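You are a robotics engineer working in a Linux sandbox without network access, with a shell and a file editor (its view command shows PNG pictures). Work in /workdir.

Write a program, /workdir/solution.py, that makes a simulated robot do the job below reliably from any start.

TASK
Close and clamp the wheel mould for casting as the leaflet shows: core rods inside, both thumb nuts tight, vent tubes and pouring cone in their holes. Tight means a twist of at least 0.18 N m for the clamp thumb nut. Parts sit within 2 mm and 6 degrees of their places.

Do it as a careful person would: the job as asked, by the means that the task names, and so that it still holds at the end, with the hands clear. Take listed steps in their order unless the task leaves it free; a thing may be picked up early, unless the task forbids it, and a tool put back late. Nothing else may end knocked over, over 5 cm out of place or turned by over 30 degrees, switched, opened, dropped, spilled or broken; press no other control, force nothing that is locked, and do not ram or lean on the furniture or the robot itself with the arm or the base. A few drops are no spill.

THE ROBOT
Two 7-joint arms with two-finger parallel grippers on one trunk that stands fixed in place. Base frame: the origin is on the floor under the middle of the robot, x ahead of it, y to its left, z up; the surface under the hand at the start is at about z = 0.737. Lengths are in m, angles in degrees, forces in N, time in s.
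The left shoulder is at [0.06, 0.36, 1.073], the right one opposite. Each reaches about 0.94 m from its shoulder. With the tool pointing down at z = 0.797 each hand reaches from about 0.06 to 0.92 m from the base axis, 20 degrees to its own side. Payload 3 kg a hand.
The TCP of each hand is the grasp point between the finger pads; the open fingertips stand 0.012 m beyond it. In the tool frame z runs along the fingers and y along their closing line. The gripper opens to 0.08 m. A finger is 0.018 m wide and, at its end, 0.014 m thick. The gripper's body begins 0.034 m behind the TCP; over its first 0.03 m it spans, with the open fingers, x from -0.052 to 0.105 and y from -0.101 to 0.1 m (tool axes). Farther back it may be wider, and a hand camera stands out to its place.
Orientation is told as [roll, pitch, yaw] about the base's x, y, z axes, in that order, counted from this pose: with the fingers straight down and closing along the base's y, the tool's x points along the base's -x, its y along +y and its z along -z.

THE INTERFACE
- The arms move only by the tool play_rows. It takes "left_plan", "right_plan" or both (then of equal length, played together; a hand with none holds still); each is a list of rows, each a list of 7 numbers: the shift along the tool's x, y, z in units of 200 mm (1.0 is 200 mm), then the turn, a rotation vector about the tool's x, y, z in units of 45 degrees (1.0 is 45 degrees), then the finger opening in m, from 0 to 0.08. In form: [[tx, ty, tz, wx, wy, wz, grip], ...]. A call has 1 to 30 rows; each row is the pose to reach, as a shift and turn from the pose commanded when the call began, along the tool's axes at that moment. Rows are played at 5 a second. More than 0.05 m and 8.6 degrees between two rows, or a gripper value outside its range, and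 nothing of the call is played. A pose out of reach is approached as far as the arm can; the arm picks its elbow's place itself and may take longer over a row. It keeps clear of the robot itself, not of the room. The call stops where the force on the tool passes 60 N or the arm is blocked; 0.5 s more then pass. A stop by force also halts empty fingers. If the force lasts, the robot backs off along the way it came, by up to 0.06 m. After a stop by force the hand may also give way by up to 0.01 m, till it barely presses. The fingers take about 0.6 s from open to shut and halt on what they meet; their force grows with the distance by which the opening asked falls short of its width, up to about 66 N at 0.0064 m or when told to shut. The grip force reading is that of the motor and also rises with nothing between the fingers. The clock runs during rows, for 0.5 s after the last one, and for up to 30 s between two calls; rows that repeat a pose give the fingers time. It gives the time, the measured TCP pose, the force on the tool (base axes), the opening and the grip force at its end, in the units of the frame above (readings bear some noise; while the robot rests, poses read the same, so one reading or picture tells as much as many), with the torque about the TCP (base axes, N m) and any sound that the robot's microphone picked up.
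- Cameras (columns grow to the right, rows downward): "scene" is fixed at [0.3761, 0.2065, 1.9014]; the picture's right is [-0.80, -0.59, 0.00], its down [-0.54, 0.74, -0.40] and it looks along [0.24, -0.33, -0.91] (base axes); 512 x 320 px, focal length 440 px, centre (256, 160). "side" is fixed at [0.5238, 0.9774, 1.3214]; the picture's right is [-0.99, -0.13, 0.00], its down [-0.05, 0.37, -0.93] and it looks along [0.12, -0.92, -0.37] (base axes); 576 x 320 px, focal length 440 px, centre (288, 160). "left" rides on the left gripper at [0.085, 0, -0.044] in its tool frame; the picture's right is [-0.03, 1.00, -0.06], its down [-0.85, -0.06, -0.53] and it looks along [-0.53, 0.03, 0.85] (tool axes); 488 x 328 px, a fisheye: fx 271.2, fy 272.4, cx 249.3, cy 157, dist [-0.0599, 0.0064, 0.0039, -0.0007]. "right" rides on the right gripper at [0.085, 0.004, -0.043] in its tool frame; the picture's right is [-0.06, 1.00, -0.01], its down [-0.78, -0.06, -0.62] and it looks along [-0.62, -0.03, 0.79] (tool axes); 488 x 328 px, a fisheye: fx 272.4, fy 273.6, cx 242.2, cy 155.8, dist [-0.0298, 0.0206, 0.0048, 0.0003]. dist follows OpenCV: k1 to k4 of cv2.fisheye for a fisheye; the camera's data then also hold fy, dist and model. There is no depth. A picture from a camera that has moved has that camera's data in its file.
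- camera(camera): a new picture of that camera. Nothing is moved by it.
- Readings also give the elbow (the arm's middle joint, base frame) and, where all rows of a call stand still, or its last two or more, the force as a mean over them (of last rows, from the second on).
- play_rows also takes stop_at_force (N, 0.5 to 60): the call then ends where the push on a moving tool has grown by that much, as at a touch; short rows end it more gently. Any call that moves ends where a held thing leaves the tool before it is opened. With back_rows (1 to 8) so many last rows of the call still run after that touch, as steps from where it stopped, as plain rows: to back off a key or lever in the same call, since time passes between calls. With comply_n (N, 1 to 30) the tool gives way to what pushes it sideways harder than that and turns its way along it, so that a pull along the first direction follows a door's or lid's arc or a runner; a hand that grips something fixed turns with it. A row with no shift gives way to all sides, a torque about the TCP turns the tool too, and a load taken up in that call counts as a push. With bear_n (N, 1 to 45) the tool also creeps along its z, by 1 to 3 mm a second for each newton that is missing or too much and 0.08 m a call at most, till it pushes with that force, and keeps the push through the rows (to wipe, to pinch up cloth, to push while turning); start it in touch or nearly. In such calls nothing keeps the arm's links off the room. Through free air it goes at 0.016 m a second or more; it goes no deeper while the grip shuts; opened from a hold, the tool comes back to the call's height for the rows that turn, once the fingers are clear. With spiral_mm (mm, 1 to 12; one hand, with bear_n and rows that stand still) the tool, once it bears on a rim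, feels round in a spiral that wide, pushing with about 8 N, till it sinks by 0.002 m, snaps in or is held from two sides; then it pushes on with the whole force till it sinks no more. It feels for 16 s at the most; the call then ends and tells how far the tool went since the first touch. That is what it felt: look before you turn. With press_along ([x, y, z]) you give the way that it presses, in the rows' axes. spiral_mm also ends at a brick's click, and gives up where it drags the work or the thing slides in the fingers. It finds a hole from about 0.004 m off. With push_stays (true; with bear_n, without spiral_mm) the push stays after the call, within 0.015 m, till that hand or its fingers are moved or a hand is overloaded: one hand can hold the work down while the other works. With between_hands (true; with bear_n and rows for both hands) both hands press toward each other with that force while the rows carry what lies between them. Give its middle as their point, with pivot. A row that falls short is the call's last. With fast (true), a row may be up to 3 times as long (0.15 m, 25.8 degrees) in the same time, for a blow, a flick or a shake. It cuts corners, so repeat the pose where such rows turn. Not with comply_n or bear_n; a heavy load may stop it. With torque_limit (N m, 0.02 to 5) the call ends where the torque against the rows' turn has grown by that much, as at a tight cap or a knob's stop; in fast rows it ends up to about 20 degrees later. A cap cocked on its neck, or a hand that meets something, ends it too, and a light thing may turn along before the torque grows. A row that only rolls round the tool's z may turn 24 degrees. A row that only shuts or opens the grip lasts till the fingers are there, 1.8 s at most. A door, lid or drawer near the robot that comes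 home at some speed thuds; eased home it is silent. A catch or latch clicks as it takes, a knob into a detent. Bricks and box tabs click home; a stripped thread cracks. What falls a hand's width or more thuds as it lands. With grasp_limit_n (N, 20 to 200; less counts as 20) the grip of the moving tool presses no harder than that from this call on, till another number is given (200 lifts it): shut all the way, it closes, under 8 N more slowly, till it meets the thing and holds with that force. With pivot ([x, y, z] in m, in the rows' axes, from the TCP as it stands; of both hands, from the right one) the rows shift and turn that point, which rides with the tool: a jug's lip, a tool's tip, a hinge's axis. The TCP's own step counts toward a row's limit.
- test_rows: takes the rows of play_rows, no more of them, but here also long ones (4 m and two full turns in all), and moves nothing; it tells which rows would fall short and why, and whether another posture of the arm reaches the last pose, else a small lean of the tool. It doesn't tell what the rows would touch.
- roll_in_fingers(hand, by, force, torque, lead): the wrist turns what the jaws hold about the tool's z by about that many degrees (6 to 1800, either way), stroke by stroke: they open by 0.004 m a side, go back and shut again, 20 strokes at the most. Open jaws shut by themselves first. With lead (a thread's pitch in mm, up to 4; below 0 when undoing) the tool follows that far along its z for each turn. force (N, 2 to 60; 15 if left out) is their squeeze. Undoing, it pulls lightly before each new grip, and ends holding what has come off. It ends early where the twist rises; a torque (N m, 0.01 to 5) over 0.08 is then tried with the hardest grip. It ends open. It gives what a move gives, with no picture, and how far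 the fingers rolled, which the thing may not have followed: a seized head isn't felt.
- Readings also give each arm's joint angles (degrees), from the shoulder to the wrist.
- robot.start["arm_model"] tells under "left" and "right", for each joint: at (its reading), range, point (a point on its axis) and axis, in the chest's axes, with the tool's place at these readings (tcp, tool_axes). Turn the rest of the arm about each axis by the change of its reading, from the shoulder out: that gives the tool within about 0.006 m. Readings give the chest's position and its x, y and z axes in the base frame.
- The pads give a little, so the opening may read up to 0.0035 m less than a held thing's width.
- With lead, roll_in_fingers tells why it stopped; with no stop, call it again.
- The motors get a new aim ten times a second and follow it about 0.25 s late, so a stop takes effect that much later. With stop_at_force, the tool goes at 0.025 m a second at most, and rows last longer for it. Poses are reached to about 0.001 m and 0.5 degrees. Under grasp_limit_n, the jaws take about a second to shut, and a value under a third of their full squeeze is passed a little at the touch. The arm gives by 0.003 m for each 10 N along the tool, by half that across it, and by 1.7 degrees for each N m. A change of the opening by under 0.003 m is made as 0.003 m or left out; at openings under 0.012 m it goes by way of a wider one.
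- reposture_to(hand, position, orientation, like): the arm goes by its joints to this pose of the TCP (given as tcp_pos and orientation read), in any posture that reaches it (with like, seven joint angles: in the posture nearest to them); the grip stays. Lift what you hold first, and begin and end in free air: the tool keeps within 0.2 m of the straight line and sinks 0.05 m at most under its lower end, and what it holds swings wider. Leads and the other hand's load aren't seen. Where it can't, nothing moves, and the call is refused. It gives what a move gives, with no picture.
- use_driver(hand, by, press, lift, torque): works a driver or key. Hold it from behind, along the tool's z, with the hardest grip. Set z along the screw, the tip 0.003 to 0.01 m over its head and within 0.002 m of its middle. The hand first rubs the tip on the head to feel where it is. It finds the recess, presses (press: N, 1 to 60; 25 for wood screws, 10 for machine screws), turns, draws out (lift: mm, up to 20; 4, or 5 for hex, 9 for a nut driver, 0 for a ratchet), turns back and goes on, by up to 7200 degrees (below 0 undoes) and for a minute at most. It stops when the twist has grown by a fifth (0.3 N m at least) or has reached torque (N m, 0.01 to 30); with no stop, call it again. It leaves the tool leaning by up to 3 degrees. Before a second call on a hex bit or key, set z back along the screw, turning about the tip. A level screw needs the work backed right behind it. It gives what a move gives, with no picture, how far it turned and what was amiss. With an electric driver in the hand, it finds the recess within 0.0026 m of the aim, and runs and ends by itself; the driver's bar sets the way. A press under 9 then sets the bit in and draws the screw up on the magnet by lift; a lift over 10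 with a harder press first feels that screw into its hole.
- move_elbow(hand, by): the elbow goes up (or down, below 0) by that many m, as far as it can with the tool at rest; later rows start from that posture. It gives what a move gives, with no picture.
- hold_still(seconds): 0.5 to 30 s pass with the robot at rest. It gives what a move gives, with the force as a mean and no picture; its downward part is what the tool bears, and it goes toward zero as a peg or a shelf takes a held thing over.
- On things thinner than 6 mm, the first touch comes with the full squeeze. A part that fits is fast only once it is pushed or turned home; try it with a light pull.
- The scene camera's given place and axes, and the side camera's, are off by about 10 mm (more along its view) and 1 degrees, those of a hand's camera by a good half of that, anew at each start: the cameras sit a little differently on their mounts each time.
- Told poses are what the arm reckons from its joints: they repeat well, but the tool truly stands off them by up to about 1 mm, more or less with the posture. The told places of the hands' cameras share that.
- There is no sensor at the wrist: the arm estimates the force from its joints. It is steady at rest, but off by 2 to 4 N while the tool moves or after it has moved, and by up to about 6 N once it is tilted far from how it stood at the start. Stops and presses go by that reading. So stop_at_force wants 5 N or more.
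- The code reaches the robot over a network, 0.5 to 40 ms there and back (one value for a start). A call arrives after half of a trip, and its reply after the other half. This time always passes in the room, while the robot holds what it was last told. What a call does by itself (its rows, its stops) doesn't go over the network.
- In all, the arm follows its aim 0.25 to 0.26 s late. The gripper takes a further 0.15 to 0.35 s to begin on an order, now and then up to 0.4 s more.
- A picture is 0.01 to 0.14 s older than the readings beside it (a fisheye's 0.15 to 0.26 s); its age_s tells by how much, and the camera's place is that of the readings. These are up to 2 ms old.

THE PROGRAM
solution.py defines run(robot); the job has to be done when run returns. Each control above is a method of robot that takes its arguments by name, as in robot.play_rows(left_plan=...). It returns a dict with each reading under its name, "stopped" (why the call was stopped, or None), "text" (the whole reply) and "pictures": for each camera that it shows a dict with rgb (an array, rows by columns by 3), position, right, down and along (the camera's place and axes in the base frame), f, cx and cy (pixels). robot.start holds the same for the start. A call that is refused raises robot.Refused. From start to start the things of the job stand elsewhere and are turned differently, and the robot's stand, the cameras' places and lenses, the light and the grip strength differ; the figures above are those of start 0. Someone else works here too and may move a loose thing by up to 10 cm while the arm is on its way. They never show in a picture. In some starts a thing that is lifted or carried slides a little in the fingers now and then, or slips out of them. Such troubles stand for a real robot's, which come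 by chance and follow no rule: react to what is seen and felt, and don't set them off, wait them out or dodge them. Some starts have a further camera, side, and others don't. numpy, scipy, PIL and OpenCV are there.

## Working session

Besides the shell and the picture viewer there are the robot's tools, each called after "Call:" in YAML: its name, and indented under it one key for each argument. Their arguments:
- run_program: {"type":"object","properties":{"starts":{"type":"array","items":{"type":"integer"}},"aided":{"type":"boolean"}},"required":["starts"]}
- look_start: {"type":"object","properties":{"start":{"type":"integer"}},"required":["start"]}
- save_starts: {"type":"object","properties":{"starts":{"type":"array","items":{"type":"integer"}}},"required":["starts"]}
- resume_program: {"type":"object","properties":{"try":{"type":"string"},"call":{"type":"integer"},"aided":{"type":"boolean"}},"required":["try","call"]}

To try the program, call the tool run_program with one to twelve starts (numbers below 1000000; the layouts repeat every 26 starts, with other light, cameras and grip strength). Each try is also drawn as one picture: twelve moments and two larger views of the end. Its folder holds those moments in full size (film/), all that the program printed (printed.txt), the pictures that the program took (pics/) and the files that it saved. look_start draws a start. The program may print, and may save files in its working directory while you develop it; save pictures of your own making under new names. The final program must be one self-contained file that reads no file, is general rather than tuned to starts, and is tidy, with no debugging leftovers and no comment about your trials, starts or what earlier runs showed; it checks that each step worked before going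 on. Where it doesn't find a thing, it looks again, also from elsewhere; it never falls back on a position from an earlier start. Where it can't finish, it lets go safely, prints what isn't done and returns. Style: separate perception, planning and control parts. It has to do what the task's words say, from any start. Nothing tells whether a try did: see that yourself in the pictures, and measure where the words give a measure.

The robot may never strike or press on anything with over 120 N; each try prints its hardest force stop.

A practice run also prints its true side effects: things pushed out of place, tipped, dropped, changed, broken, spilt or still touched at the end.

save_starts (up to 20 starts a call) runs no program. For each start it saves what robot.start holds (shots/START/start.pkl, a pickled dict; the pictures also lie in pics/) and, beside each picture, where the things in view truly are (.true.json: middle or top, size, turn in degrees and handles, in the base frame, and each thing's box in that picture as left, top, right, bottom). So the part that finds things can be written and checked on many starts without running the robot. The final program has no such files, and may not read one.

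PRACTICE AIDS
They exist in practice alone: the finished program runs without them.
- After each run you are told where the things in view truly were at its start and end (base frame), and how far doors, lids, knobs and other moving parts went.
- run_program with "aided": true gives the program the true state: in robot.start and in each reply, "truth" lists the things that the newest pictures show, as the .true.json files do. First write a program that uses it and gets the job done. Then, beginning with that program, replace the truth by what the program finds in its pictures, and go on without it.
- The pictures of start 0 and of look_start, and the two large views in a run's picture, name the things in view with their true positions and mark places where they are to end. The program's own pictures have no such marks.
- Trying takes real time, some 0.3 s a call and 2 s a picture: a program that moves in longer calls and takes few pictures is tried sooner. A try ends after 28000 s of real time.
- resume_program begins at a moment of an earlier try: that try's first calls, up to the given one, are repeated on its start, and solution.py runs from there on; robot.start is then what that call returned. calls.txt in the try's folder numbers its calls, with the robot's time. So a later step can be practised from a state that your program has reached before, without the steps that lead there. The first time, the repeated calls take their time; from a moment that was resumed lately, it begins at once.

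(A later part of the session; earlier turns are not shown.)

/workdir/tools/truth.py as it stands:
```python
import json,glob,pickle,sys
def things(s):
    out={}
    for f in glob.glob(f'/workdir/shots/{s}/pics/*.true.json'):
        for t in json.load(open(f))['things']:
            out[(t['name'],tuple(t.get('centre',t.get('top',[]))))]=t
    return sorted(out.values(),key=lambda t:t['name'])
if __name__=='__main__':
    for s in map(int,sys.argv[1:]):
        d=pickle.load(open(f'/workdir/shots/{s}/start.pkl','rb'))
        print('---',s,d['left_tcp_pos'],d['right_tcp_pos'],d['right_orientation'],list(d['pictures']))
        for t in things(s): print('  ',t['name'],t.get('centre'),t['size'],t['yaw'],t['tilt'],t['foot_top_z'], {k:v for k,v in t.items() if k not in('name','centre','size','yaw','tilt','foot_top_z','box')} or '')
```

```bash
cd /workdir && cat > tools/lay.py <<'E'
import sys; sys.path.insert(0,'/workdir/tools')
from truth import *
import numpy as np
short={'blue mould half':'blue','pink mould half':'pink','pressure plate':'plate','clamp thumb nut':'nut','pouring cone':'cone','vent tube':'tube','brass core rod':'rod','mould leaflet':'leaf'}
for s in range(26):
    T=things(s)
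    bed=[t for t in T if t['name']=='clamp bed'][0]
    a=np.radians(bed['yaw']+90); R=np.array([[np.cos(a),np.sin(a)],[-np.sin(a),np.cos(a)]])
    print(s,'bed',bed['centre'][:2],bed['yaw'],bed['size'],bed['foot_top_z'][0])
    o=''
    for t in T:
        if t['name'] in('clamp bed','teal project board'): continue
        p=R@(np.array(t['centre'][:2])-bed['centre'][:2])*1000
        n=short.get(t['name'],t['name'])
        o+=f" {n}({p[0]:.0f},{p[1]:.0f}"+(f",{(t['yaw']-bed['yaw']+180)%360-180:.0f}d" if n in('blue','pink','plate') else '')+(f",z{(t['foot_top_z'][0]-bed['foot_top_z'][0])*1000:.0f}" if abs(t['foot_top_z'][0]-bed['foot_top_z'][0])>0.0011 else '')+(f",TILT{t['tilt']}" if t['tilt'] else '')+")"
    print('   ',o)
E
python3 tools/lay.py
```

```text
0 bed [0.685, -0.145] -99.0 [0.159, 0.079, 0.057] 0.745
     blue(-52,212,179d) rod(85,181) nut(78,-184) nut(159,-295) pink(-22,-198,160d) cone(187,-120) plate(102,-12,167d) tube(81,158) tube(102,108,z2)
1 bed [0.627, 0.136] -85.0 [0.158, 0.078, 0.057] 0.741
     blue(-48,227,-22d) rod(105,233,z2) rod(104,191,z2) nut(135,-140) nut(4,-308) leaf(312,24,z-8) pink(-20,-181,-174d) cone(35,-160) plate(83,-18,-1d) tube(103,149,z2) tube(104,106,z2)
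2 bed [0.64, 0.06] -88.0 [0.159, 0.078, 0.057] 0.75
     blue(-3,-188,-63d) nut(140,-135) nut(51,-265) pink(14,223,75d) cone(172,16) plate(109,-5,-178d) tube(81,168)
3 bed [0.615, 0.078] -90.0 [0.167, 0.082, 0.06] 0.749
     blue(-10,-195,154d) rod(87,254) rod(108,201,z2) nut(163,-88) nut(150,-241) pink(-9,221,84d) cone(33,-122) plate(122,-24,172d) tube(89,166) tube(108,113,z2)
4 bed [0.7, 0.047] -83.0 [0.166, 0.082, 0.059] 0.748
     blue(-5,-205,145d) rod(107,243,z2) rod(107,199,z2) nut(161,-147) nut(42,-333) pink(-42,177,64d) cone(76,-139) plate(91,-13,-3d) tube(108,155,z2) tube(107,112,z2)
5 bed [0.675, -0.064] -89.0 [0.158, 0.078, 0.057] 0.753
     blue(-12,-154,105d) rod(76,238) rod(103,190,z2) nut(84,-186) nut(151,-243) pink(-43,247,-11d) cone(134,-107) plate(110,-6,-167d) tube(82,156) tube(103,106,z2)
6 bed [0.598, 0.01] -86.0 [0.169, 0.083, 0.06] 0.752
     blue(2,-154,25d) rod(110,247,z2) rod(89,192) nut(153,-204) nut(-25,-317) pink(-8,226,-39d) cone(74,130) plate(81,-11,2d) tube(109,158,z2) tube(109,113,z2)
7 bed [0.627, 0.063] -91.0 [0.163, 0.081, 0.058] 0.758
     blue(11,206,178d) rod(88,232) rod(107,196,z2) nut(149,-160) nut(61,-323) pink(33,-169,159d) cone(74,118) plate(89,13,171d) tube(77,152) tube(106,110,z2)
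8 bed [0.678, 0.098] -82.0 [0.165, 0.082, 0.059] 0.746
     blue(-2,-165,-138d) rod(81,235) rod(106,199,z2) nut(149,-207) nut(32,-301) pink(-56,143,-44d) cone(74,-134) plate(110,-19,-8d) tube(107,155,z2) tube(107,111,z2)
9 bed [0.665, -0.054] -102.0 [0.162, 0.08, 0.058] 0.755
     blue(-19,-155,21d) rod(106,237,z2) rod(89,203) nut(96,-209) nut(31,-263) pink(-41,162,-156d) cone(160,-102) plate(114,5,-173d) tube(106,151,z2) tube(106,108,z2)
10 bed [0.622, -0.028] -94.0 [0.162, 0.08, 0.058] 0.751
     blue(3,-191,116d) rod(103,262) rod(106,195,z2) nut(168,-149) nut(169,-255) leaf(318,-19,z-8) pink(-61,196,22d) cone(24,-117) plate(101,-10,-175d) tube(106,152,z2) tube(106,110,z2)
11 bed [0.62, -0.081] -89.0 [0.16, 0.079, 0.057] 0.752
     blue(-23,-176,-74d) rod(78,240) rod(77,187) nut(166,42) nut(59,-249) pink(-53,168,7d) cone(102,-176) plate(110,-3,28d) tube(83,150) tube(103,108,z2)
12 bed [0.658, -0.012] -94.0 [0.168, 0.083, 0.06] 0.747
     blue(11,221,24d) rod(105,274) rod(110,202,z2) nut(155,95) nut(67,-316) pink(5,-145,117d) cone(157,-217) plate(99,8,177d) tube(110,157,z2) tube(109,113,z2)
13 bed [0.608, 0.121] -84.0 [0.169, 0.084, 0.061] 0.757
     blue(-7,227,-121d) rod(112,248,z2) rod(111,203,z2) nut(67,-196) nut(46,-288) pink(36,-128,-85d) cone(136,-153) plate(118,3,-9d) tube(111,158,z2) tube(110,113,z2)
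14 bed [0.677, 0.011] -93.0 [0.165, 0.081, 0.059] 0.743
     blue(-13,242,-172d) rod(89,253) rod(81,189) nut(75,-118) nut(114,-329) pink(-2,-155,168d) cone(180,-176) plate(95,12,-180d) tube(106,155,z2) tube(106,112,z2)
15 bed [0.662, -0.049] -99.0 [0.158, 0.078, 0.057] 0.757
     blue(4,-172,91d) rod(76,223) rod(102,190) nut(86,-191) nut(39,-237) leaf(313,12,z-9) pink(0,184,-63d) cone(155,-118) plate(94,-13,8d) tube(103,149) tube(102,107)
16 bed [0.612, -0.066] -96.0 [0.157, 0.078, 0.056] 0.74
     blue(8,220,-149d) rod(120,225) rod(118,174) nut(152,-95) nut(149,-245) leaf(312,16,z-8) pink(-27,-141,-95d) cone(134,-159) plate(114,-1,-166d) tube(102,147,z2) tube(102,106,z2)
17 bed [0.61, -0.067] -88.0 [0.169, 0.083, 0.06] 0.759
     blue(2,-159,135d) rod(111,247,z2) rod(84,214) nut(165,-143) nut(45,-309) pink(-13,220,161d) cone(162,96) plate(119,-10,-153d) tube(86,149) tube(118,91)
18 bed [0.671, -0.025] -80.0 [0.166, 0.082, 0.059] 0.745
     blue(-62,186,17d) rod(86,249) rod(109,199,z2) nut(138,-217) nut(101,-263) pink(-12,-140,114d) cone(176,-120) plate(118,-17,-178d) tube(109,155,z2) tube(108,111,z2)
19 bed [0.643, -0.038] -98.0 [0.163, 0.081, 0.058] 0.753
     blue(-12,-199,-81d) rod(107,240,z2) rod(106,197,z2) nut(55,-246) nut(136,-234) pink(-55,232,-88d) cone(169,-89) plate(87,-14,-173d) tube(88,176) tube(116,87)
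20 bed [0.625, 0.058] -91.0 [0.158, 0.078, 0.057] 0.751
     blue(3,-178,-24d) rod(118,222) rod(81,203) nut(136,-204) nut(74,-250) pink(1,181,179d) cone(154,-90) plate(97,-15,-6d) tube(79,142) tube(101,108,z2)
21 bed [0.644, -0.057] -97.0 [0.17, 0.084, 0.061] 0.744
     blue(15,-225,-101d) rod(80,250) nut(175,-38) nut(114,-339) pink(-57,171,124d) cone(131,-221) plate(111,12,-15d) tube(84,169) tube(110,115,z2)
22 bed [0.645, -0.083] -100.0 [0.157, 0.078, 0.056] 0.74
     blue(39,-187,-101d) rod(101,232,z2) rod(101,191,z2) nut(152,55) nut(112,-361,z-8) pink(24,186,120d) cone(184,4) plate(99,0,-180d) tube(75,146) tube(102,107,z2)
23 bed [0.682, -0.034] -96.0 [0.163, 0.08, 0.058] 0.74
     blue(-16,-163,-144d) rod(104,240,z2) rod(82,200) nut(159,-125) nut(20,-283) pink(-78,226,10d) cone(174,50) plate(97,6,-177d) tube(104,154,z2) tube(105,111,z2)
24 bed [0.594, -0.013] -90.0 [0.17, 0.084, 0.061] 0.745
     blue(-47,176,-122d) rod(86,240) rod(111,204,z2) nut(157,103) nut(143,-293) pink(-13,-169,29d) cone(137,-149) plate(99,-17,168d) tube(91,157) tube(110,114,z2)
25 bed [0.715, -0.09] -79.0 [0.16, 0.079, 0.057] 0.741
     blue(3,-152,-169d) rod(105,234,z2) rod(86,175) nut(66,-190) nut(45,-326) pink(36,252,-98d) cone(142,-137) plate(95,6,-14d) tube(105,150,z2) tube(103,107,z2)
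```

```bash
cd /workdir && python3 -c "
import cv2,numpy as np
ims=[cv2.imread(f'runs/003_start4/pics/000_{c}.png') for c in ['scene','right','left','side']]
ims=[cv2.resize(cv2.copyMakeBorder(i,0,328-i.shape[0],0,576-i.shape[1],0),None,fx=1.6,fy=1.6,interpolation=cv2.INTER_CUBIC) for i in ims]
cv2.imwrite('view/m.png',np.vstack([np.hstack(ims[:2]),np.hstack(ims[2:])]))
"
```

```text
(no output)
```

View /workdir/view/m.png

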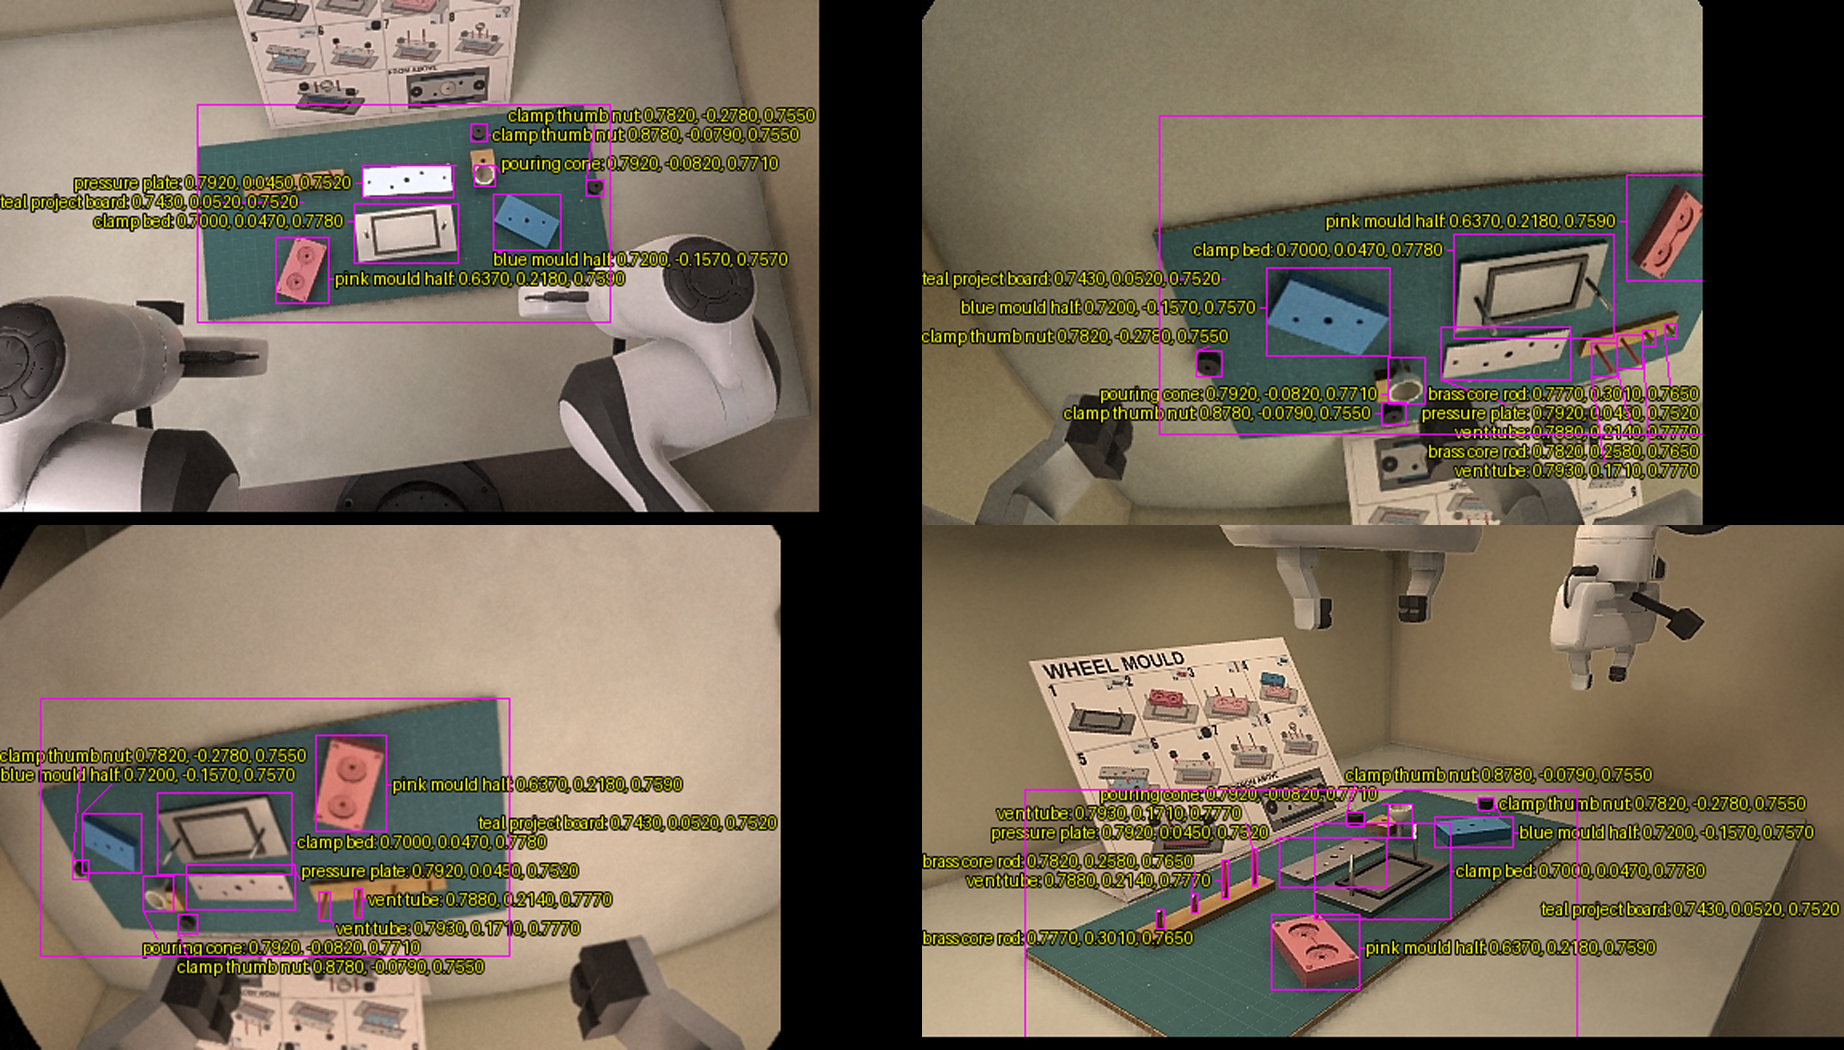

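```bash
cd /workdir && mkdir -p dev && cat > dev/base.py <<'E'
import numpy as np, cv2, pickle, time
from scipy.spatial.transform import Rotation as Rot

R_DOWN = np.diag([-1.0, 1.0, -1.0])
def rpy_to_R(rpy):
    return Rot.from_euler('xyz', rpy, degrees=True).as_matrix() @ R_DOWN
def R_to_rpy(R):
    return Rot.from_matrix(R @ R_DOWN.T).as_euler('xyz', degrees=True)
def down(yaw, pitch=0, roll=0):
    return rpy_to_R([roll, pitch, yaw])

LOG = []
def dump():
    pickle.dump(LOG, open('log.pkl', 'wb'))

class Arm:
    def __init__(s, robot, side):
        s.robot, s.side = robot, side
        s.read(robot.start)
        s.cp, s.cR = s.p.copy(), s.R.copy()
        s.grip = min(0.08, s.gap)
    def read(s, r):
        s.last = r
        s.p = np.array(r[s.side + '_tcp_pos']); s.R = rpy_to_R(r[s.side + '_orientation'])
        s.gap = r[s.side + '_finger_gap']; s.F = np.array(r[s.side + '_contact_force'])
        s.T = np.array(r[s.side + '_wrist_torque']); s.q = r[s.side + '_joint angles']
    def row(s, p, R, g):
        return list(s.cR.T @ (np.array(p) - s.cp) / 0.2) + list(Rot.from_matrix(s.cR.T @ R).as_rotvec(degrees=True) / 45) + [g]
    def play(s, poses, **kw):
        rows = [[float(v) for v in s.row(*x)] for x in poses]
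        r = s.robot.play_rows(**{s.side + '_plan': rows}, **kw)
        s.read(r)
        s.grip = poses[-1][2]
        if r['stopped'] or any(k in kw for k in ('bear_n', 'comply_n')):
            s.cp, s.cR = s.p.copy(), s.R.copy()
        else:
            s.cp, s.cR = np.array(poses[-1][0], float), poses[-1][1]
        return r
    def move(s, p=None, R=None, g=None, step=0.045, astep=8, hold=0, **kw):
        p = s.cp if p is None else np.array(p, float); R = s.cR if R is None else R; g = s.grip if g is None else g
        w = Rot.from_matrix(s.cR.T @ R).as_rotvec()
        n = int(max(1, np.ceil(np.linalg.norm(p - s.cp) / step), np.ceil(np.degrees(np.linalg.norm(w)) / astep)))
        p0, R0 = s.cp.copy(), s.cR.copy()
        poses = [(p0 + (p - p0) * i / n, R0 @ Rot.from_rotvec(w * i / n).as_matrix(), g) for i in range(1, n + 1)]
        poses += [poses[-1]] * hold
        for i in range(0, len(poses), 30):
            r = s.play(poses[i:i + 30], **kw)
            if r['stopped']:
                print('STOPPED', r['stopped']); break
        return r
    def snap(s, tag=''):
        r = s.robot.camera(camera=s.side)
        LOG.append(dict(tag=tag, side=s.side, pic=r['pictures'][s.side], p=s.p.copy(), R=s.R.copy(), gap=s.gap, truth=r.get('truth'), q=s.q, text=r['text']))
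        return r
    def state(s, tag=''):
        print(tag, s.side, 't', s.last.get('clock'), 'p', s.p, 'cmd-p', np.round((s.cp - s.p) * 1000, 1), 'rpy', np.round(R_to_rpy(s.R), 1), 'gap', s.gap, 'F', s.F, 'T', s.T, 'q', s.q)
def find(truth, name):
    T = truth['things'] if isinstance(truth, dict) else truth
    return [t for t in T if t['name'] == name]
E
cat > dev/ex1.py <<'E'
def run(robot):
    print(robot.start.keys()); print(robot.start['truth'])
    L, Rr = Arm(robot, 'left'), Arm(robot, 'right')
    tr = robot.start['truth']
    bed = find(tr, 'clamp bed')[0]; c = np.array(bed['centre']); yaw = bed['yaw'] + 90
    B = Rot.from_euler('z', yaw, degrees=True).as_matrix()
    z0 = bed['foot_top_z'][0]; c[2] = z0
    r = L.move([0.45, 0.5, 1.05])
    print(r.keys(), r['text'], list(r['pictures']))
    for dx, dz in ((0.22, 0.28), (0.17, 0.19), (0.12, 0.11)):
        for dy in (-0.12, 0.0, 0.12):
            Rr.move(c + B @ [dx, dy, dz], down(yaw, -18), hold=1); Rr.state()
            r = Rr.snap('leaf')
    print(r.keys(), r['text'])
    Rr.move(c + B @ [0.05, 0, 0.14], down(yaw), hold=1); Rr.snap('over')
    for name, arm in (('clamp bed', Rr), ('pressure plate', Rr), ('blue mould half', Rr), ('pouring cone', Rr), ('clamp thumb nut', Rr), (None, Rr), ('pink mould half', L), ('vent tube', L), ('brass core rod', L)):
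        if name is None:
            arm.move([0.45, -0.45, 1.0], down(0)); continue
        t = min(find(tr, name), key=lambda t: t['centre'][0])
        p = np.array(t['centre']); p[2] = z0
        arm.move([arm.cp[0], arm.cp[1], max(arm.cp[2], z0 + 0.10)])
        arm.move(p + B @ [0.0, 0, 0.10], down(yaw), hold=1); arm.state(name)
        arm.snap(name)
        h = max(t['foot_top_z'][1] - z0 + 0.02, 0.05)
        arm.move(p + B @ [0.0, 0, h], down(yaw), hold=1); arm.state(name)
        arm.snap(name)
    dump()
E
cat dev/base.py dev/ex1.py > solution.py
```

```text
(no output)
```

Call:
run_program:
  starts: [4]
  aided: true

```text
start 4: the program ran to its end; ended at 53 s after 62 calls; force stops 1, the hardest at 170 N; side effects: none; picture: runs/004_start4/film.png
truly, at the start (base frame, m): pink mould half middle [0.637, 0.218, 0.759], turned -19.0 degrees; blue mould half middle [0.72, -0.157, 0.757], turned 62.0 degrees; pressure plate middle [0.792, 0.045, 0.752], turned -86.0 degrees; brass core rod middle [0.777, 0.301, 0.765], turned -51.0 degrees; vent tube middle [0.788, 0.214, 0.777], turned 170.0 degrees; brass core rod middle [0.782, 0.258, 0.765], turned 88.0 degrees; vent tube middle [0.793, 0.171, 0.777], turned 88.0 degrees; pouring cone middle [0.792, -0.082, 0.771], turned 92.0 degrees; clamp thumb nut middle [0.878, -0.079, 0.755], turned 40.0 degrees; clamp thumb nut middle [0.782, -0.278, 0.755], turned -76.0 degrees; clamp bed middle [0.7, 0.047, 0.778], turned -83.0 degrees; teal project board middle [0.743, 0.052, 0.752], turned -83.0 degrees
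truly, at the end (base frame, m): pink mould half middle [0.637, 0.218, 0.759], turned -19.0 degrees; blue mould half middle [0.72, -0.157, 0.757], turned 62.0 degrees; pressure plate middle [0.792, 0.045, 0.752], turned -86.0 degrees; brass core rod middle [0.777, 0.301, 0.765], turned -51.0 degrees; vent tube middle [0.788, 0.214, 0.777], turned 170.0 degrees; brass core rod middle [0.782, 0.258, 0.765], turned 88.0 degrees; vent tube middle [0.793, 0.171, 0.777], turned 88.0 degrees; pouring cone middle [0.792, -0.082, 0.771], turned 92.0 degrees; clamp thumb nut middle [0.878, -0.079, 0.755], turned 40.0 degrees; clamp thumb nut middle [0.782, -0.278, 0.755], turned -76.0 degrees; teal project board middle [0.743, 0.052, 0.752], turned -83.0 degrees; clamp bed middle [0.7, 0.047, 0.778], turned -83.0 degrees; mould leaflet middle [1.006, 0.084, 0.872], turned -83.0 degrees
.08] q [15.1, 44.8, -2.6, 92.9, 3.4, 46.0, 5.2]
blue mould half right t 27.8 p [ 0.6442 -0.4087  0.8537] cmd-p [ 75.8 251.7  -5.7] rpy [0.1 3.6 5.5] gap 0.08 F [-0.2  0.7 -1. ] T [-0.14  0.04  0.03] q [1.6, 26.2, -6.4, 116.6, 3.5, 41.1, -12.5]
blue mould half right t 28.9 p [ 0.6414 -0.4083  0.8034] cmd-p [ 78.6 251.3  -5.4] rpy [0.2 3.7 5.6] gap 0.08 F [ 0.7  1.1 -0.5] T [-0.17  0.03 -0.03] q [1.0, 31.9, -5.6, 116.4, 4.3, 35.5, -13.0]
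pouring cone right t 31.3 p [ 0.7184 -0.3352  0.8483] cmd-p [ 73.6 253.2  -0.3] rpy [0.1 3.7 5.6] gap 0.08 F [ 0.2  0.9 -2.6] T [-0.24 -0.05  0.1 ] q [5.9, 37.0, -4.2, 98.4, 3.3, 48.4, -5.4]
pouring cone right t 32.3 p [ 0.7162 -0.335   0.8135] cmd-p [ 75.8 253.   -0.5] rpy [0.1 3.7 5.6] gap 0.08 F [ 0.6  0.9 -0.8] T [-0.23  0.13 -0.12] q [5.7, 40.4, -3.9, 98.5, 3.5, 44.9, -5.5]
STOPPED stopped in row 6 (right hand): the force on the tool passed its limit at 170 N (the readings are from after the stop); the commanded pose is now the measured one
clamp thumb nut right t 34.7 p [ 0.707  -0.4868  0.8499] cmd-p [0. 0. 0.] rpy [-0.3  3.6  5.6] gap 0.08 F [ 0.4  2.6 -0.1] T [-0.32  0.07  0.04] q [-5.1, 36.9, -6.5, 98.6, 3.5, 48.1, -18.4]
clamp thumb nut right t 36.8 p [ 0.7817 -0.2774  0.7993] cmd-p [ 0.3 -0.6 -1.3] rpy [0.4 0.  7.2] gap 0.08 F [-0.7  1.5 -0.9] T [-0.28 -0.12 -0.07] q [8.3, 51.7, -2.4, 80.6, 3.1, 47.7, -2.4]
pink mould half left t 44.3 p [0.6365 0.2187 0.8483] cmd-p [ 0.5 -0.7 -0.3] rpy [ 0.1 -0.1  6.7] gap 0.08 F [ 0.8  0.2 -0.9] T [-0.1  -0.01 -0.16] q [10.4, 26.5, 3.4, 117.9, -2.7, 35.6, 22.4]
pink mould half left t 45.6 p [0.6372 0.2189 0.7987] cmd-p [-0.2 -0.9 -0.7] rpy [ 0.1 -0.1  7.2] gap 0.08 F [-0.1  1.   0. ] T [-0.15 -0.15 -0.01] q [10.9, 32.7, 2.8, 116.8, -3.2, 30.5, 23.2]
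vent tube left t 48.9 p [0.788  0.2139 0.8481] cmd-p [ 0.   0.1 -0.1] rpy [0.1 0.  7.2] gap 0.08 F [ 0.6 -0.8 -0.9] T [-0.15  0.    0.1 ] q [9.6, 50.0, 2.4, 75.9, -2.4, 54.2, 19.8]
vent tube left t 49.9 p [0.788  0.2138 0.8243] cmd-p [ 0.   0.2 -0.3] rpy [ 0.1 -0.1  7.2] gap 0.08 F [ 1.1  0.1 -0.3] T [-0.24 -0.01  0.05] q [9.7, 52.2, 2.3, 75.6, -2.5, 52.2, 19.8]
brass core rod left t 51.9 p [0.7771 0.3009 0.8481] cmd-p [-0.1  0.1 -0.1] rpy [-0.  -0.1  7.3] gap 0.08 F [ 0.9  0.4 -0.5] T [-0.13 -0.02 -0.06] q [3.4, 45.4, 1.7, 84.3, -1.6, 50.3, 12.9]
brass core rod left t 53.1 p [0.7774 0.3008 0.8001] cmd-p [-0.4  0.2 -0.1] rpy [ 0.1 -0.1  7.2] gap 0.08 F [ 0.3 -0.1 -0.9] T [-0.1  -0.1  -0.06] q [3.5, 50.4, 1.5, 83.1, -1.7, 46.5, 12.9]
```

```bash
cd /workdir/runs/004_start4 && ls . pics film; cut -c1-600 printed.txt | head -80; head -30 calls.txt | cut -c1-300
```

```text
.:
calls.txt
film
film.png
log.pkl
pics
printed.txt
solution.py

film:
00_0s.png
01_6s.png
02_12s.png
03_17s.png
04_22s.png
05_28s.png
06_28s.png
07_33s.png
08_39s.png
09_46s.png
10_51s.png
11_53s.png

pics:
000_left.json
000_left.png
000_right.json
000_right.png
000_scene.json
000_scene.png
000_side.json
000_side.png
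003_right.json
003_right.png
006_right.json
006_right.png
008_right.json
008_right.png
010_right.json
010_right.png
012_right.json
012_right.png
015_right.json
015_right.png
017_right.json
017_right.png
019_right.json
019_right.png
022_right.json
022_right.png
024_right.json
024_right.png
027_right.json
027_right.png
029_right.json
029_right.png
033_right.json
033_right.png
035_right.json
035_right.png
039_right.json
039_right.png
041_right.json
041_right.png
044_right.json
044_right.png
046_right.json
046_right.png
050_right.json
050_right.png
052_right.json
052_right.png
057_left.json
057_left.png
060_left.json
060_left.png
063_left.json
063_left.png
065_left.json
065_left.png
069_left.json
069_left.png
071_left.json
071_left.png
dict_keys(['stopped', 'text', 'clock', 'left_tcp_pos', 'left_orientation', 'left_contact_force', 'left_wrist_torque', 'left_finger_gap', 'left_gripper_force', 'left_joint angles', 'left_elbow', 'right_tcp_pos', 'right_orientation', 'right_contact_force', 'right_wrist_torque', 'right_finger_gap', 'right_gripper_force', 'right_joint angles', 'right_elbow', 'chest position', 'chest axes', 'truth', 'pictures', 'arm_model'])
[{'name': 'pink mould half', 'centre': [0.637, 0.218, 0.759], 'size': [0.097, 0.053, 0.021], 'yaw': -19.0, 'tilt': 0, 'foot_top_z': [0.748, 0.769]}, {'name': 'blue mould half', 'centre': [0.72, -0.157, 0.757], 'size': [0.097, 0.053, 0.018], 'yaw': 62.0, 'tilt': 0, 'foot_top_z': [0.748, 0.766]}, {'name': 'pressure plate', 'centre': [0.792, 0.045, 0.752], 'size': [0.152, 0.047, 0.008], 'yaw': -86.0, 'tilt': 0, 'foot_top_z': [0.748, 0.756]}, {'name': 'brass core rod', 'centre': [0.777, 0.301, 0.765], 'size': [0.006, 0.006, 0.029], 'yaw': -51.0, 'tilt': 0, 'foot_top_z': [0.75, 0.78]}, {'name': 've
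dict_keys(['stopped', 'text', 'clock', 'left_tcp_pos', 'left_orientation', 'left_contact_force', 'left_wrist_torque', 'left_finger_gap', 'left_gripper_force', 'left_joint angles', 'left_elbow', 'right_tcp_pos', 'right_orientation', 'right_contact_force', 'right_wrist_torque', 'right_finger_gap', 'right_gripper_force', 'right_joint angles', 'right_elbow', "left joints allow a turn about the tool's z of", 'chest position', 'chest axes', 'truth', 'pictures']) clock: 2.3
left_tcp_pos: [0.4506, 0.4992, 1.0503]
left_orientation: [0.0, 0.0, 0.0]
left_contact_force: [1.3, 0.2, -0.4]
left_wrist_torque: [-0.06, 0.09, 0.1]
left_finger_gap: 0.08
left_gripper_force: 0.1
left_joint angles: [-7.8, -22.2, -11.3, 144.7, -5.1, 57.2, -15.5]
left_elbow: [0.0139, 0.37, 1.3961]
right_tcp_pos: [0.5623, -0.1851, 0.9934]
right_orientation: [0.0, 0.0, 0.0]
right_contact_force: [0.2, 0.2, -0.9]
right_wrist_torque: [-0.03, -0.06, -0.1]
right_finger_gap: 0.08
right_gripper_force: 0.1
right_joint angles: [14.2, 2.7, 5.0, 127.5, -0.3, 49.8, 19.4]
right_elbow: [0.1521, -0.329, 1.3851]
left joints allow a turn about the tool's z of: [240.0, -140.0]
chest position: [-0.0, -0.0001, 1.073]
chest axes: [[1.0, 0.0, 0.0], [0.0, 1.0, 0.0], [0.0, 0.0, 1.0]] []
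 right t 4.8 p [ 0.8532 -0.0754  1.0202] cmd-p [79.8 30.1  7.8] rpy [  0.2 -14.2   5.3] gap 0.08 F [ 0.1 -0.5 -1.1] T [ 0.   -0.09  0.15] q [19.4, 64.1, 3.5, 28.8, -7.0, 73.4, 16.5]
 right t 5.8 p [ 0.8496 -0.066   1.0201] cmd-p [ 68.8 139.8   7.9] rpy [  0.2 -14.2   5.4] gap 0.08 F [-0.2  1.7 -0.5] T [-0.26 -0.09  0.07] q [20.2, 64.7, 3.4, 27.7, -7.0, 74.0, 17.0]
 right t 6.6 p [ 0.8483 -0.0632  1.0201] cmd-p [ 55.4 256.1   7.9] rpy [  0.2 -14.2   5.4] gap 0.08 F [ 0.3  1.1 -1.3] T [-0.18  0.01  0.04] q [20.8, 63.4, 1.9, 30.0, -5.6, 72.9, 17.1]
 right t 9.0 p [ 0.8164 -0.3068  0.9322] cmd-p [ 67.  255.4   5.8] rpy [  0.3 -14.2   5.4] gap 0.08 F [ 0.4  1.2 -0.7] T [-0.14  0.19 -0.03] q [5.8, 38.8, -2.3, 86.8, 3.1, 40.2, -3.4]
 right t 10.4 p [ 0.8049 -0.1872  0.933 ] cmd-p [ 63.8 254.9   5. ] rpy [  0.2 -14.2   5.4] gap 0.08 F [ 0.5  0.7 -1.6] T [-0.14  0.03 -0.1 ] q [15.5, 39.9, -2.8, 84.7, 0.0, 41.3, 8.2]
 right t 11.9 p [ 0.7932 -0.068   0.9329] cmd-p [ 60.9 254.8   5.1] rpy [  0.2 -14.2   5.4] gap 0.08 F [ 0.3  1.5 -1. ] T [-0.14 -0.05 -0.03] q [24.5, 45.2, -3.1, 75.5, -2.5, 45.8, 18.7]
 right t 14.1 p [ 0.7612 -0.3119  0.8561] cmd-p [ 72.5 254.4   1.9] rpy [  0.3 -14.2   5.4] gap 0.08 F [-0.1  0.9 -0.5] T [-0.02 -0.26  0.04] q [4.5, 37.0, -0.6, 102.8, 2.2, 26.0, -3.2]
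 right t 15.6 p [ 0.7503 -0.1924  0.8563] cmd-p [ 68.8 254.    1.7] rpy [  0.2 -14.2   5.4] gap 0.08 F [ 0.2  2.2 -1.8] T [-0.23  0.07 -0.07] q [16.3, 38.1, -2.7, 100.8, -0.6, 27.1, 9.5]
 right t 17.0 p [ 0.7378 -0.0727  0.8569] cmd-p [ 66.7 253.4   1.1] rpy [  0.2 -14.1   5.4] gap 0.08 F [ 0.5  0.4 -1.6] T [-0.17 -0.06  0.01] q [27.0, 42.3, -4.2, 93.0, -2.9, 31.4, 21.1]
dict_keys(['stopped', 'text', 'taken', 'truth', 'pictures']) taken
clamp bed right t 20.5 p [ 0.6299 -0.2042  0.8542] cmd-p [ 70.1 251.2  -6.2] rpy [0.1 3.6 5.6] gap 0.08 F [ 0.2  0.8 -0.6] T [-0.19  0.02  0.03] q [16.4, 26.6, -1.2, 115.6, 2.0, 41.4, 8.2]
clamp bed right t 21.5 p [ 0.6289 -0.2043  0.8342] cmd-p [ 71.1 251.3  -6.2] rpy [0.1 3.7 5.6] gap 0.08 F [ 0.1  0.9 -0.9] T [-0.04 -0.04  0.03] q [17.9, 28.8, -2.8, 115.7, 3.3, 39.3, 7.2]
pressure plate right t 23.7 p [ 0.7215 -0.2087  0.8475] cmd-p [ 70.5 253.7   0.5] rpy [0.1 3.8 5.6] gap 0.08 F [ 0.8  1.1 -1.5] T [-0.09  0.06  0.03] q [15.3, 40.2, -2.9, 92.8, 3.3, 50.9, 5.2]
pressure plate right t 24.9 p [ 0.7179 -0.2082  0.7986] cmd-p [ 74.1 253.2  -0.6] rpy [0.1 3.7 5.6] gap 0.08 F [-0.8  0.1  0.5] T [-0.1  -0.09 -0.08] q [15.1, 44.8, -2.6, 92.9, 3.4, 46.0, 5.2]
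blue mould half right t 27.8 p [ 0.6442 -0.4087  0.8537] cmd-p [ 75.8 251.7  -5.7] rpy [0.1 3.6 5.5] gap 0.08 F [-0.2  0.7 -1. ] T [-0.14  0.04  0.03] q [1.6, 26.2, -6.4, 116.6, 3.5, 41.1, -12.5]
blue mould half right t 28.9 p [ 0.6414 -0.4083  0.8034] cmd-p [ 78.6 251.3  -5.4] rpy [0.2 3.7 5.6] gap 0.08 F [ 0.7  1.1 -0.5] T [-0.17  0.03 -0.03] q [1.0, 31.9, -5.6, 116.4, 4.3, 35.5, -13.0]
pouring cone right t 31.3 p [ 0.7184 -0.3352  0.8483] cmd-p [ 73.6 253.2  -0.3] rpy [0.1 3.7 5.6] gap 0.08 F [ 0.2  0.9 -2.6] T [-0.24 -0.05  0.1 ] q [5.9, 37.0, -4.2, 98.4, 3.3, 48.4, -5.4]
pouring cone right t 32.3 p [ 0.7162 -0.335   0.8135] cmd-p [ 75.8 253.   -0.5] rpy [0.1 3.7 5.6] gap 0.08 F [ 0.6  0.9 -0.8] T [-0.23  0.13 -0.12] q [5.7, 40.4, -3.9, 98.5, 3.5, 44.9, -5.5]
STOPPED stopped in row 6 (right hand): the force on the tool passed its limit at 170 N (the readings are from after the stop); the commanded pose is now the measured one
clamp thumb nut right t 34.7 p [ 0.707  -0.4868  0.8499] cmd-p [0. 0. 0.] rpy [-0.3  3.6  5.6] gap 0.08 F [ 0.4  2.6 -0.1] T [-0.32  0.07  0.04] q [-5.1, 36.9, -6.5, 98.6, 3.5, 48.1, -18.4]
clamp thumb nut right t 36.8 p [ 0.7817 -0.2774  0.7993] cmd-p [ 0.3 -0.6 -1.3] rpy [0.4 0.  7.2] gap 0.08 F [-0.7  1.5 -0.9] T [-0.28 -0.12 -0.07] q [8.3, 51.7, -2.4, 80.6, 3.1, 47.7, -2.4]
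pink mould half left t 44.3 p [0.6365 0.2187 0.8483] cmd-p [ 0.5 -0.7 -0.3] rpy [ 0.1 -0.1  6.7] gap 0.08 F [ 0.8  0.2 -0.9] T [-0.1  -0.01 -0.16] q [10.4, 26.5, 3.4, 117.9, -2.7, 35.6, 22.4]
pink mould half left t 45.6 p [0.6372 0.2189 0.7987] cmd-p [-0.2 -0.9 -0.7] rpy [ 0.1 -0.1  7.2] gap 0.08 F [-0.1  1.   0. ] T [-0.15 -0.15 -0.01] q [10.9, 32.7, 2.8, 116.8, -3.2, 30.5, 23.2]
vent tube left t 48.9 p [0.788  0.2139 0.8481] cmd-p [ 0.   0.1 -0.1] rpy [0.1 0.  7.2] gap 0.08 F [ 0.6 -0.8 -0.9] T [-0.15  0.    0.1 ] q [9.6, 50.0, 2.4, 75.9, -2.4, 54.2, 19.8]
vent tube left t 49.9 p [0.788  0.2138 0.8243] cmd-p [ 0.   0.2 -0.3] rpy [ 0.1 -0.1  7.2] gap 0.08 F [ 1.1  0.1 -0.3] T [-0.24 -0.01  0.05] q [9.7, 52.2, 2.3, 75.6, -2.5, 52.2, 19.8]
brass core rod left t 51.9 p [0.7771 0.3009 0.8481] cmd-p [-0.1  0.1 -0.1] rpy [-0.  -0.1  7.3] gap 0.08 F [ 0.9  0.4 -0.5] T [-0.13 -0.02 -0.06] q [3.4, 45.4, 1.7, 84.3, -1.6, 50.3, 12.9]
brass core rod left t 53.1 p [0.7774 0.3008 0.8001] cmd-p [-0.4  0.2 -0.1] rpy [ 0.1 -0.1  7.2] gap 0.08 F [ 0.3 -0.1 -0.9] T [-0.1  -0.1  -0.06] q [3.5, 50.4, 1.5, 83.1, -1.7, 46.5, 12.9]
1 2.3 s play_rows
2 4.8 s play_rows
3 4.9 s camera
4 5.8 s play_rows
5 5.8 s camera
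6 6.6 s play_rows
7 6.6 s camera
8 9.0 s play_rows
9 9.0 s camera
10 10.4 s play_rows
11 10.4 s camera
12 11.9 s play_rows
13 12.0 s camera
14 14.1 s play_rows
15 14.1 s camera
16 15.6 s play_rows
17 15.6 s camera
18 17.0 s play_rows
19 17.0 s camera
20 18.6 s play_rows
21 18.6 s camera
22 19.4 s play_rows
23 20.5 s play_rows
24 20.6 s camera
25 21.5 s play_rows
26 21.6 s camera
27 22.3 s play_rows
28 23.7 s play_rows
29 23.7 s camera
30 24.9 s play_rows
```

View /workdir/runs/004_start4/film.png

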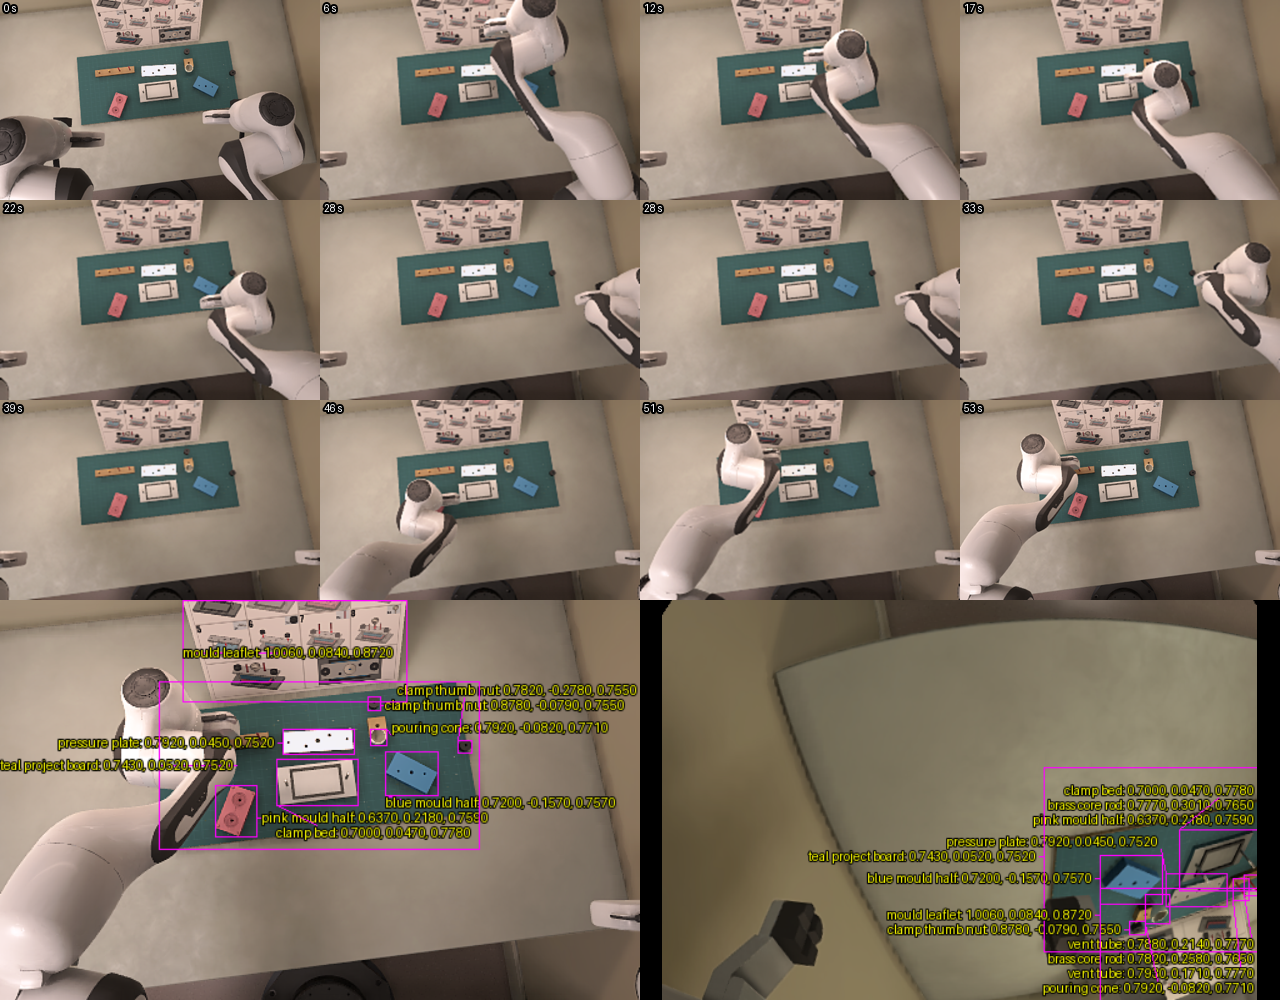

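```bash
cd /workdir && python3 - <<'E'
s=open('dev/base.py').read()
s=s.replace("""            s.cp, s.cR = np.array(poses[-1][0], float), poses[-1][1]
""","""            s.cp, s.cR = np.array(poses[-1][0], float), poses[-1][1]
            if np.linalg.norm(s.cp - s.p) > 0.006 and np.linalg.norm(s.F) < 8:
                print('SHORT', [l for l in r['text'].split('\\n') if not l.startswith(('left_', 'right_', 'chest'))])
                s.cp, s.cR = s.p.copy(), s.R.copy()
""")
open('dev/base.py','w').write(s)
s=open('dev/ex1.py').read()
s=s.replace("    print(robot.start.keys()); print(robot.start['truth'])\n","").replace("    print(r.keys(), r['text'], list(r['pictures']))\n","")
s=s.replace("((0.22, 0.28), (0.17, 0.19), (0.12, 0.11))","((0.24, 0.25), (0.19, 0.17), (0.14, 0.10))").replace("[0.45, -0.45, 1.0]","[0.42, -0.33, 1.0]")
s=s.replace("    Rr.move(c + B @ [0.05, 0, 0.14]","    print(robot.test_rows(right_plan=[[-1,0,0,0,0,0,0.08],[-2,0,0,0,0,0,0.08]]))\n    print(robot.test_rows(right_plan=[[0,0,0,0,0,2,0.08],[0,0,0,0,0,3.9,0.08]]))\n    print(robot.test_rows(right_plan=[[0,0,-0.1,0,0,0,0.08]]))\n    Rr.move(c + B @ [0.05, 0, 0.14]")
open('dev/ex1.py','w').write(s)
E
cat dev/base.py dev/ex1.py > solution.py
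```

```text
(no output)
```

Call:
run_program:
  starts: [24]
  aided: true

```text
start 24: the program ran to its end; ended at 57 s after 65 calls; force stops 0; side effects: none; picture: runs/005_start24/film.png
truly, at the start (base frame, m): pink mould half middle [0.581, -0.182, 0.756], turned -61.0 degrees; blue mould half middle [0.547, 0.163, 0.754], turned 148.0 degrees; pressure plate middle [0.693, -0.03, 0.749], turned 78.0 degrees; brass core rod middle [0.68, 0.227, 0.76], turned 94.0 degrees; vent tube middle [0.685, 0.144, 0.773], turned 107.0 degrees; brass core rod middle [0.705, 0.191, 0.762], turned 153.0 degrees; vent tube middle [0.704, 0.101, 0.775], turned -67.0 degrees; pouring cone middle [0.731, -0.162, 0.768], turned -127.0 degrees; clamp thumb nut middle [0.751, 0.09, 0.752], turned 153.0 degrees; clamp thumb nut middle [0.737, -0.306, 0.752], turned 84.0 degrees; clamp bed middle [0.594, -0.013, 0.775], turned -90.0 degrees; teal project board middle [0.639, -0.013, 0.749], turned -90.0 degrees
truly, at the end (base frame, m): pink mould half middle [0.581, -0.182, 0.756], turned -61.0 degrees; blue mould half middle [0.547, 0.163, 0.754], turned 148.0 degrees; pressure plate middle [0.693, -0.03, 0.749], turned 78.0 degrees; brass core rod middle [0.68, 0.227, 0.76], turned 94.0 degrees; vent tube middle [0.685, 0.144, 0.773], turned 107.0 degrees; brass core rod middle [0.705, 0.191, 0.762], turned 153.0 degrees; vent tube middle [0.704, 0.101, 0.775], turned -67.0 degrees; pouring cone middle [0.731, -0.162, 0.768], turned -127.0 degrees; clamp thumb nut middle [0.751, 0.09, 0.752], turned 153.0 degrees; clamp thumb nut middle [0.737, -0.306, 0.752], turned 84.0 degrees; teal project board middle [0.639, -0.013, 0.749],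 turned -90.0 degrees; clamp bed middle [0.594, -0.013, 0.775], turned -90.0 degrees; mould leaflet middle [0.907, -0.031, 0.869], turned -91.0 degrees
.0, 1.5, 49.1, 26.4]
pressure plate right t 26.3 p [ 0.6935 -0.0294  0.7937] cmd-p [-0.5 -0.6  1.3] rpy [0.4 0.  0.3] gap 0.0799 F [-0.5  0.4 -0.1] T [ 0.04 -0.06 -0.27] q [28.3, 50.1, -0.9, 84.7, 1.5, 45.0, 26.3]
blue mould half right t 29.2 p [0.5461 0.1632 0.844 ] cmd-p [ 0.9 -0.2  1. ] rpy [0.1 0.  0.2] gap 0.0799 F [ 0.2  0.2 -0.6] T [ 0.04  0.02 -0.23] q [46.1, 44.8, 1.2, 86.0, -1.0, 49.2, 47.4]
blue mould half right t 30.4 p [0.5468 0.1639 0.7936] cmd-p [ 0.2 -0.9  1.4] rpy [0.2 0.  0.2] gap 0.0799 F [0.2 1.9 1.2] T [-0.17  0.14 -0.07] q [46.1, 50.2, 1.2, 84.4, -1.1, 45.2, 47.4]
pouring cone right t 34.1 p [ 0.7313 -0.1615  0.8435] cmd-p [-0.3 -0.5  1.5] rpy [0.2 0.  0.2] gap 0.0799 F [-1.2  3.4 -1. ] T [-0.34 -0.18 -0.1 ] q [19.1, 42.5, -3.1, 90.4, 3.1, 47.2, 14.4]
pouring cone right t 35.0 p [ 0.7313 -0.1612  0.8093] cmd-p [-0.3 -0.8  1.7] rpy [0.2 0.  0.2] gap 0.0799 F [ 0.   1.4 -0.1] T [-0.14 -0.04 -0.08] q [18.9, 46.0, -2.9, 89.7, 3.2, 44.3, 14.4]
clamp thumb nut right t 37.5 p [ 0.7374 -0.3058  0.8432] cmd-p [-0.4 -0.2  1.8] rpy [0.2 0.  0.2] gap 0.0799 F [-0.5  2.3 -0.6] T [-0.22 -0.06 -0.02] q [8.3, 39.2, -4.2, 96.3, 4.1, 44.5, 1.9]
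clamp thumb nut right t 38.6 p [ 0.7379 -0.3051  0.7929] cmd-p [-0.9 -0.9  2.1] rpy [0.2 0.  0.2] gap 0.0799 F [-0.9  1.3  0.3] T [-0.14 -0.07 -0.04] q [8.0, 44.8, -3.8, 95.0, 4.4, 40.4, 1.8]
pink mould half left t 47.4 p [ 0.5813 -0.1813  0.8458] cmd-p [-0.3 -0.7 -0.8] rpy [0.1 0.  0. ] gap 0.0799 F [-0.1  0.4 -1.3] T [-0.04  0.01 -0.17] q [37.4, 53.0, 12.5, 72.0, -12.1, 56.3, 51.8]
pink mould half left t 48.5 p [ 0.5817 -0.1812  0.7952] cmd-p [-0.7 -0.8 -0.2] rpy [0.1 0.  0. ] gap 0.0799 F [ 0.3  1.2 -0.9] T [-0.27  0.15 -0.21] q [38.0, 58.1, 11.6, 70.4, -12.5, 52.8, 51.9]
vent tube left t 52.1 p [0.6854 0.1451 0.8455] cmd-p [-0.4 -1.1 -0.5] rpy [0.  0.1 0. ] gap 0.0799 F [ 0.3  0.9 -0.1] T [-0.05  0.19 -0.22] q [10.6, 36.6, 9.2, 101.2, -8.1, 43.0, 24.0]
vent tube left t 53.1 p [0.6852 0.1451 0.82  ] cmd-p [-0.2 -1.1  0. ] rpy [ 0.1  0.1 -0. ] gap 0.0799 F [ 0.   0.1 -1.4] T [ 0.01 -0.04 -0.07] q [11.0, 39.3, 8.7, 100.8, -8.6, 40.7, 24.3]
brass core rod left t 55.9 p [0.68   0.2276 0.8448] cmd-p [ 0.  -0.6  0.2] rpy [0.  0.1 0. ] gap 0.0799 F [-0.4 -1.1 -0.8] T [ 0.21  0.01 -0.11] q [4.2, 32.6, 8.2, 108.2, -7.0, 39.8, 16.6]
brass core rod left t 57.1 p [0.6795 0.227  0.7948] cmd-p [0.5 0.  0.2] rpy [ 0.1  0.1 -0. ] gap 0.0799 F [ 0.5 -0.9  0. ] T [ 0.01  0.08 -0.19] q [5.0, 38.3, 7.3, 107.2, -7.9, 35.0, 17.2]
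```

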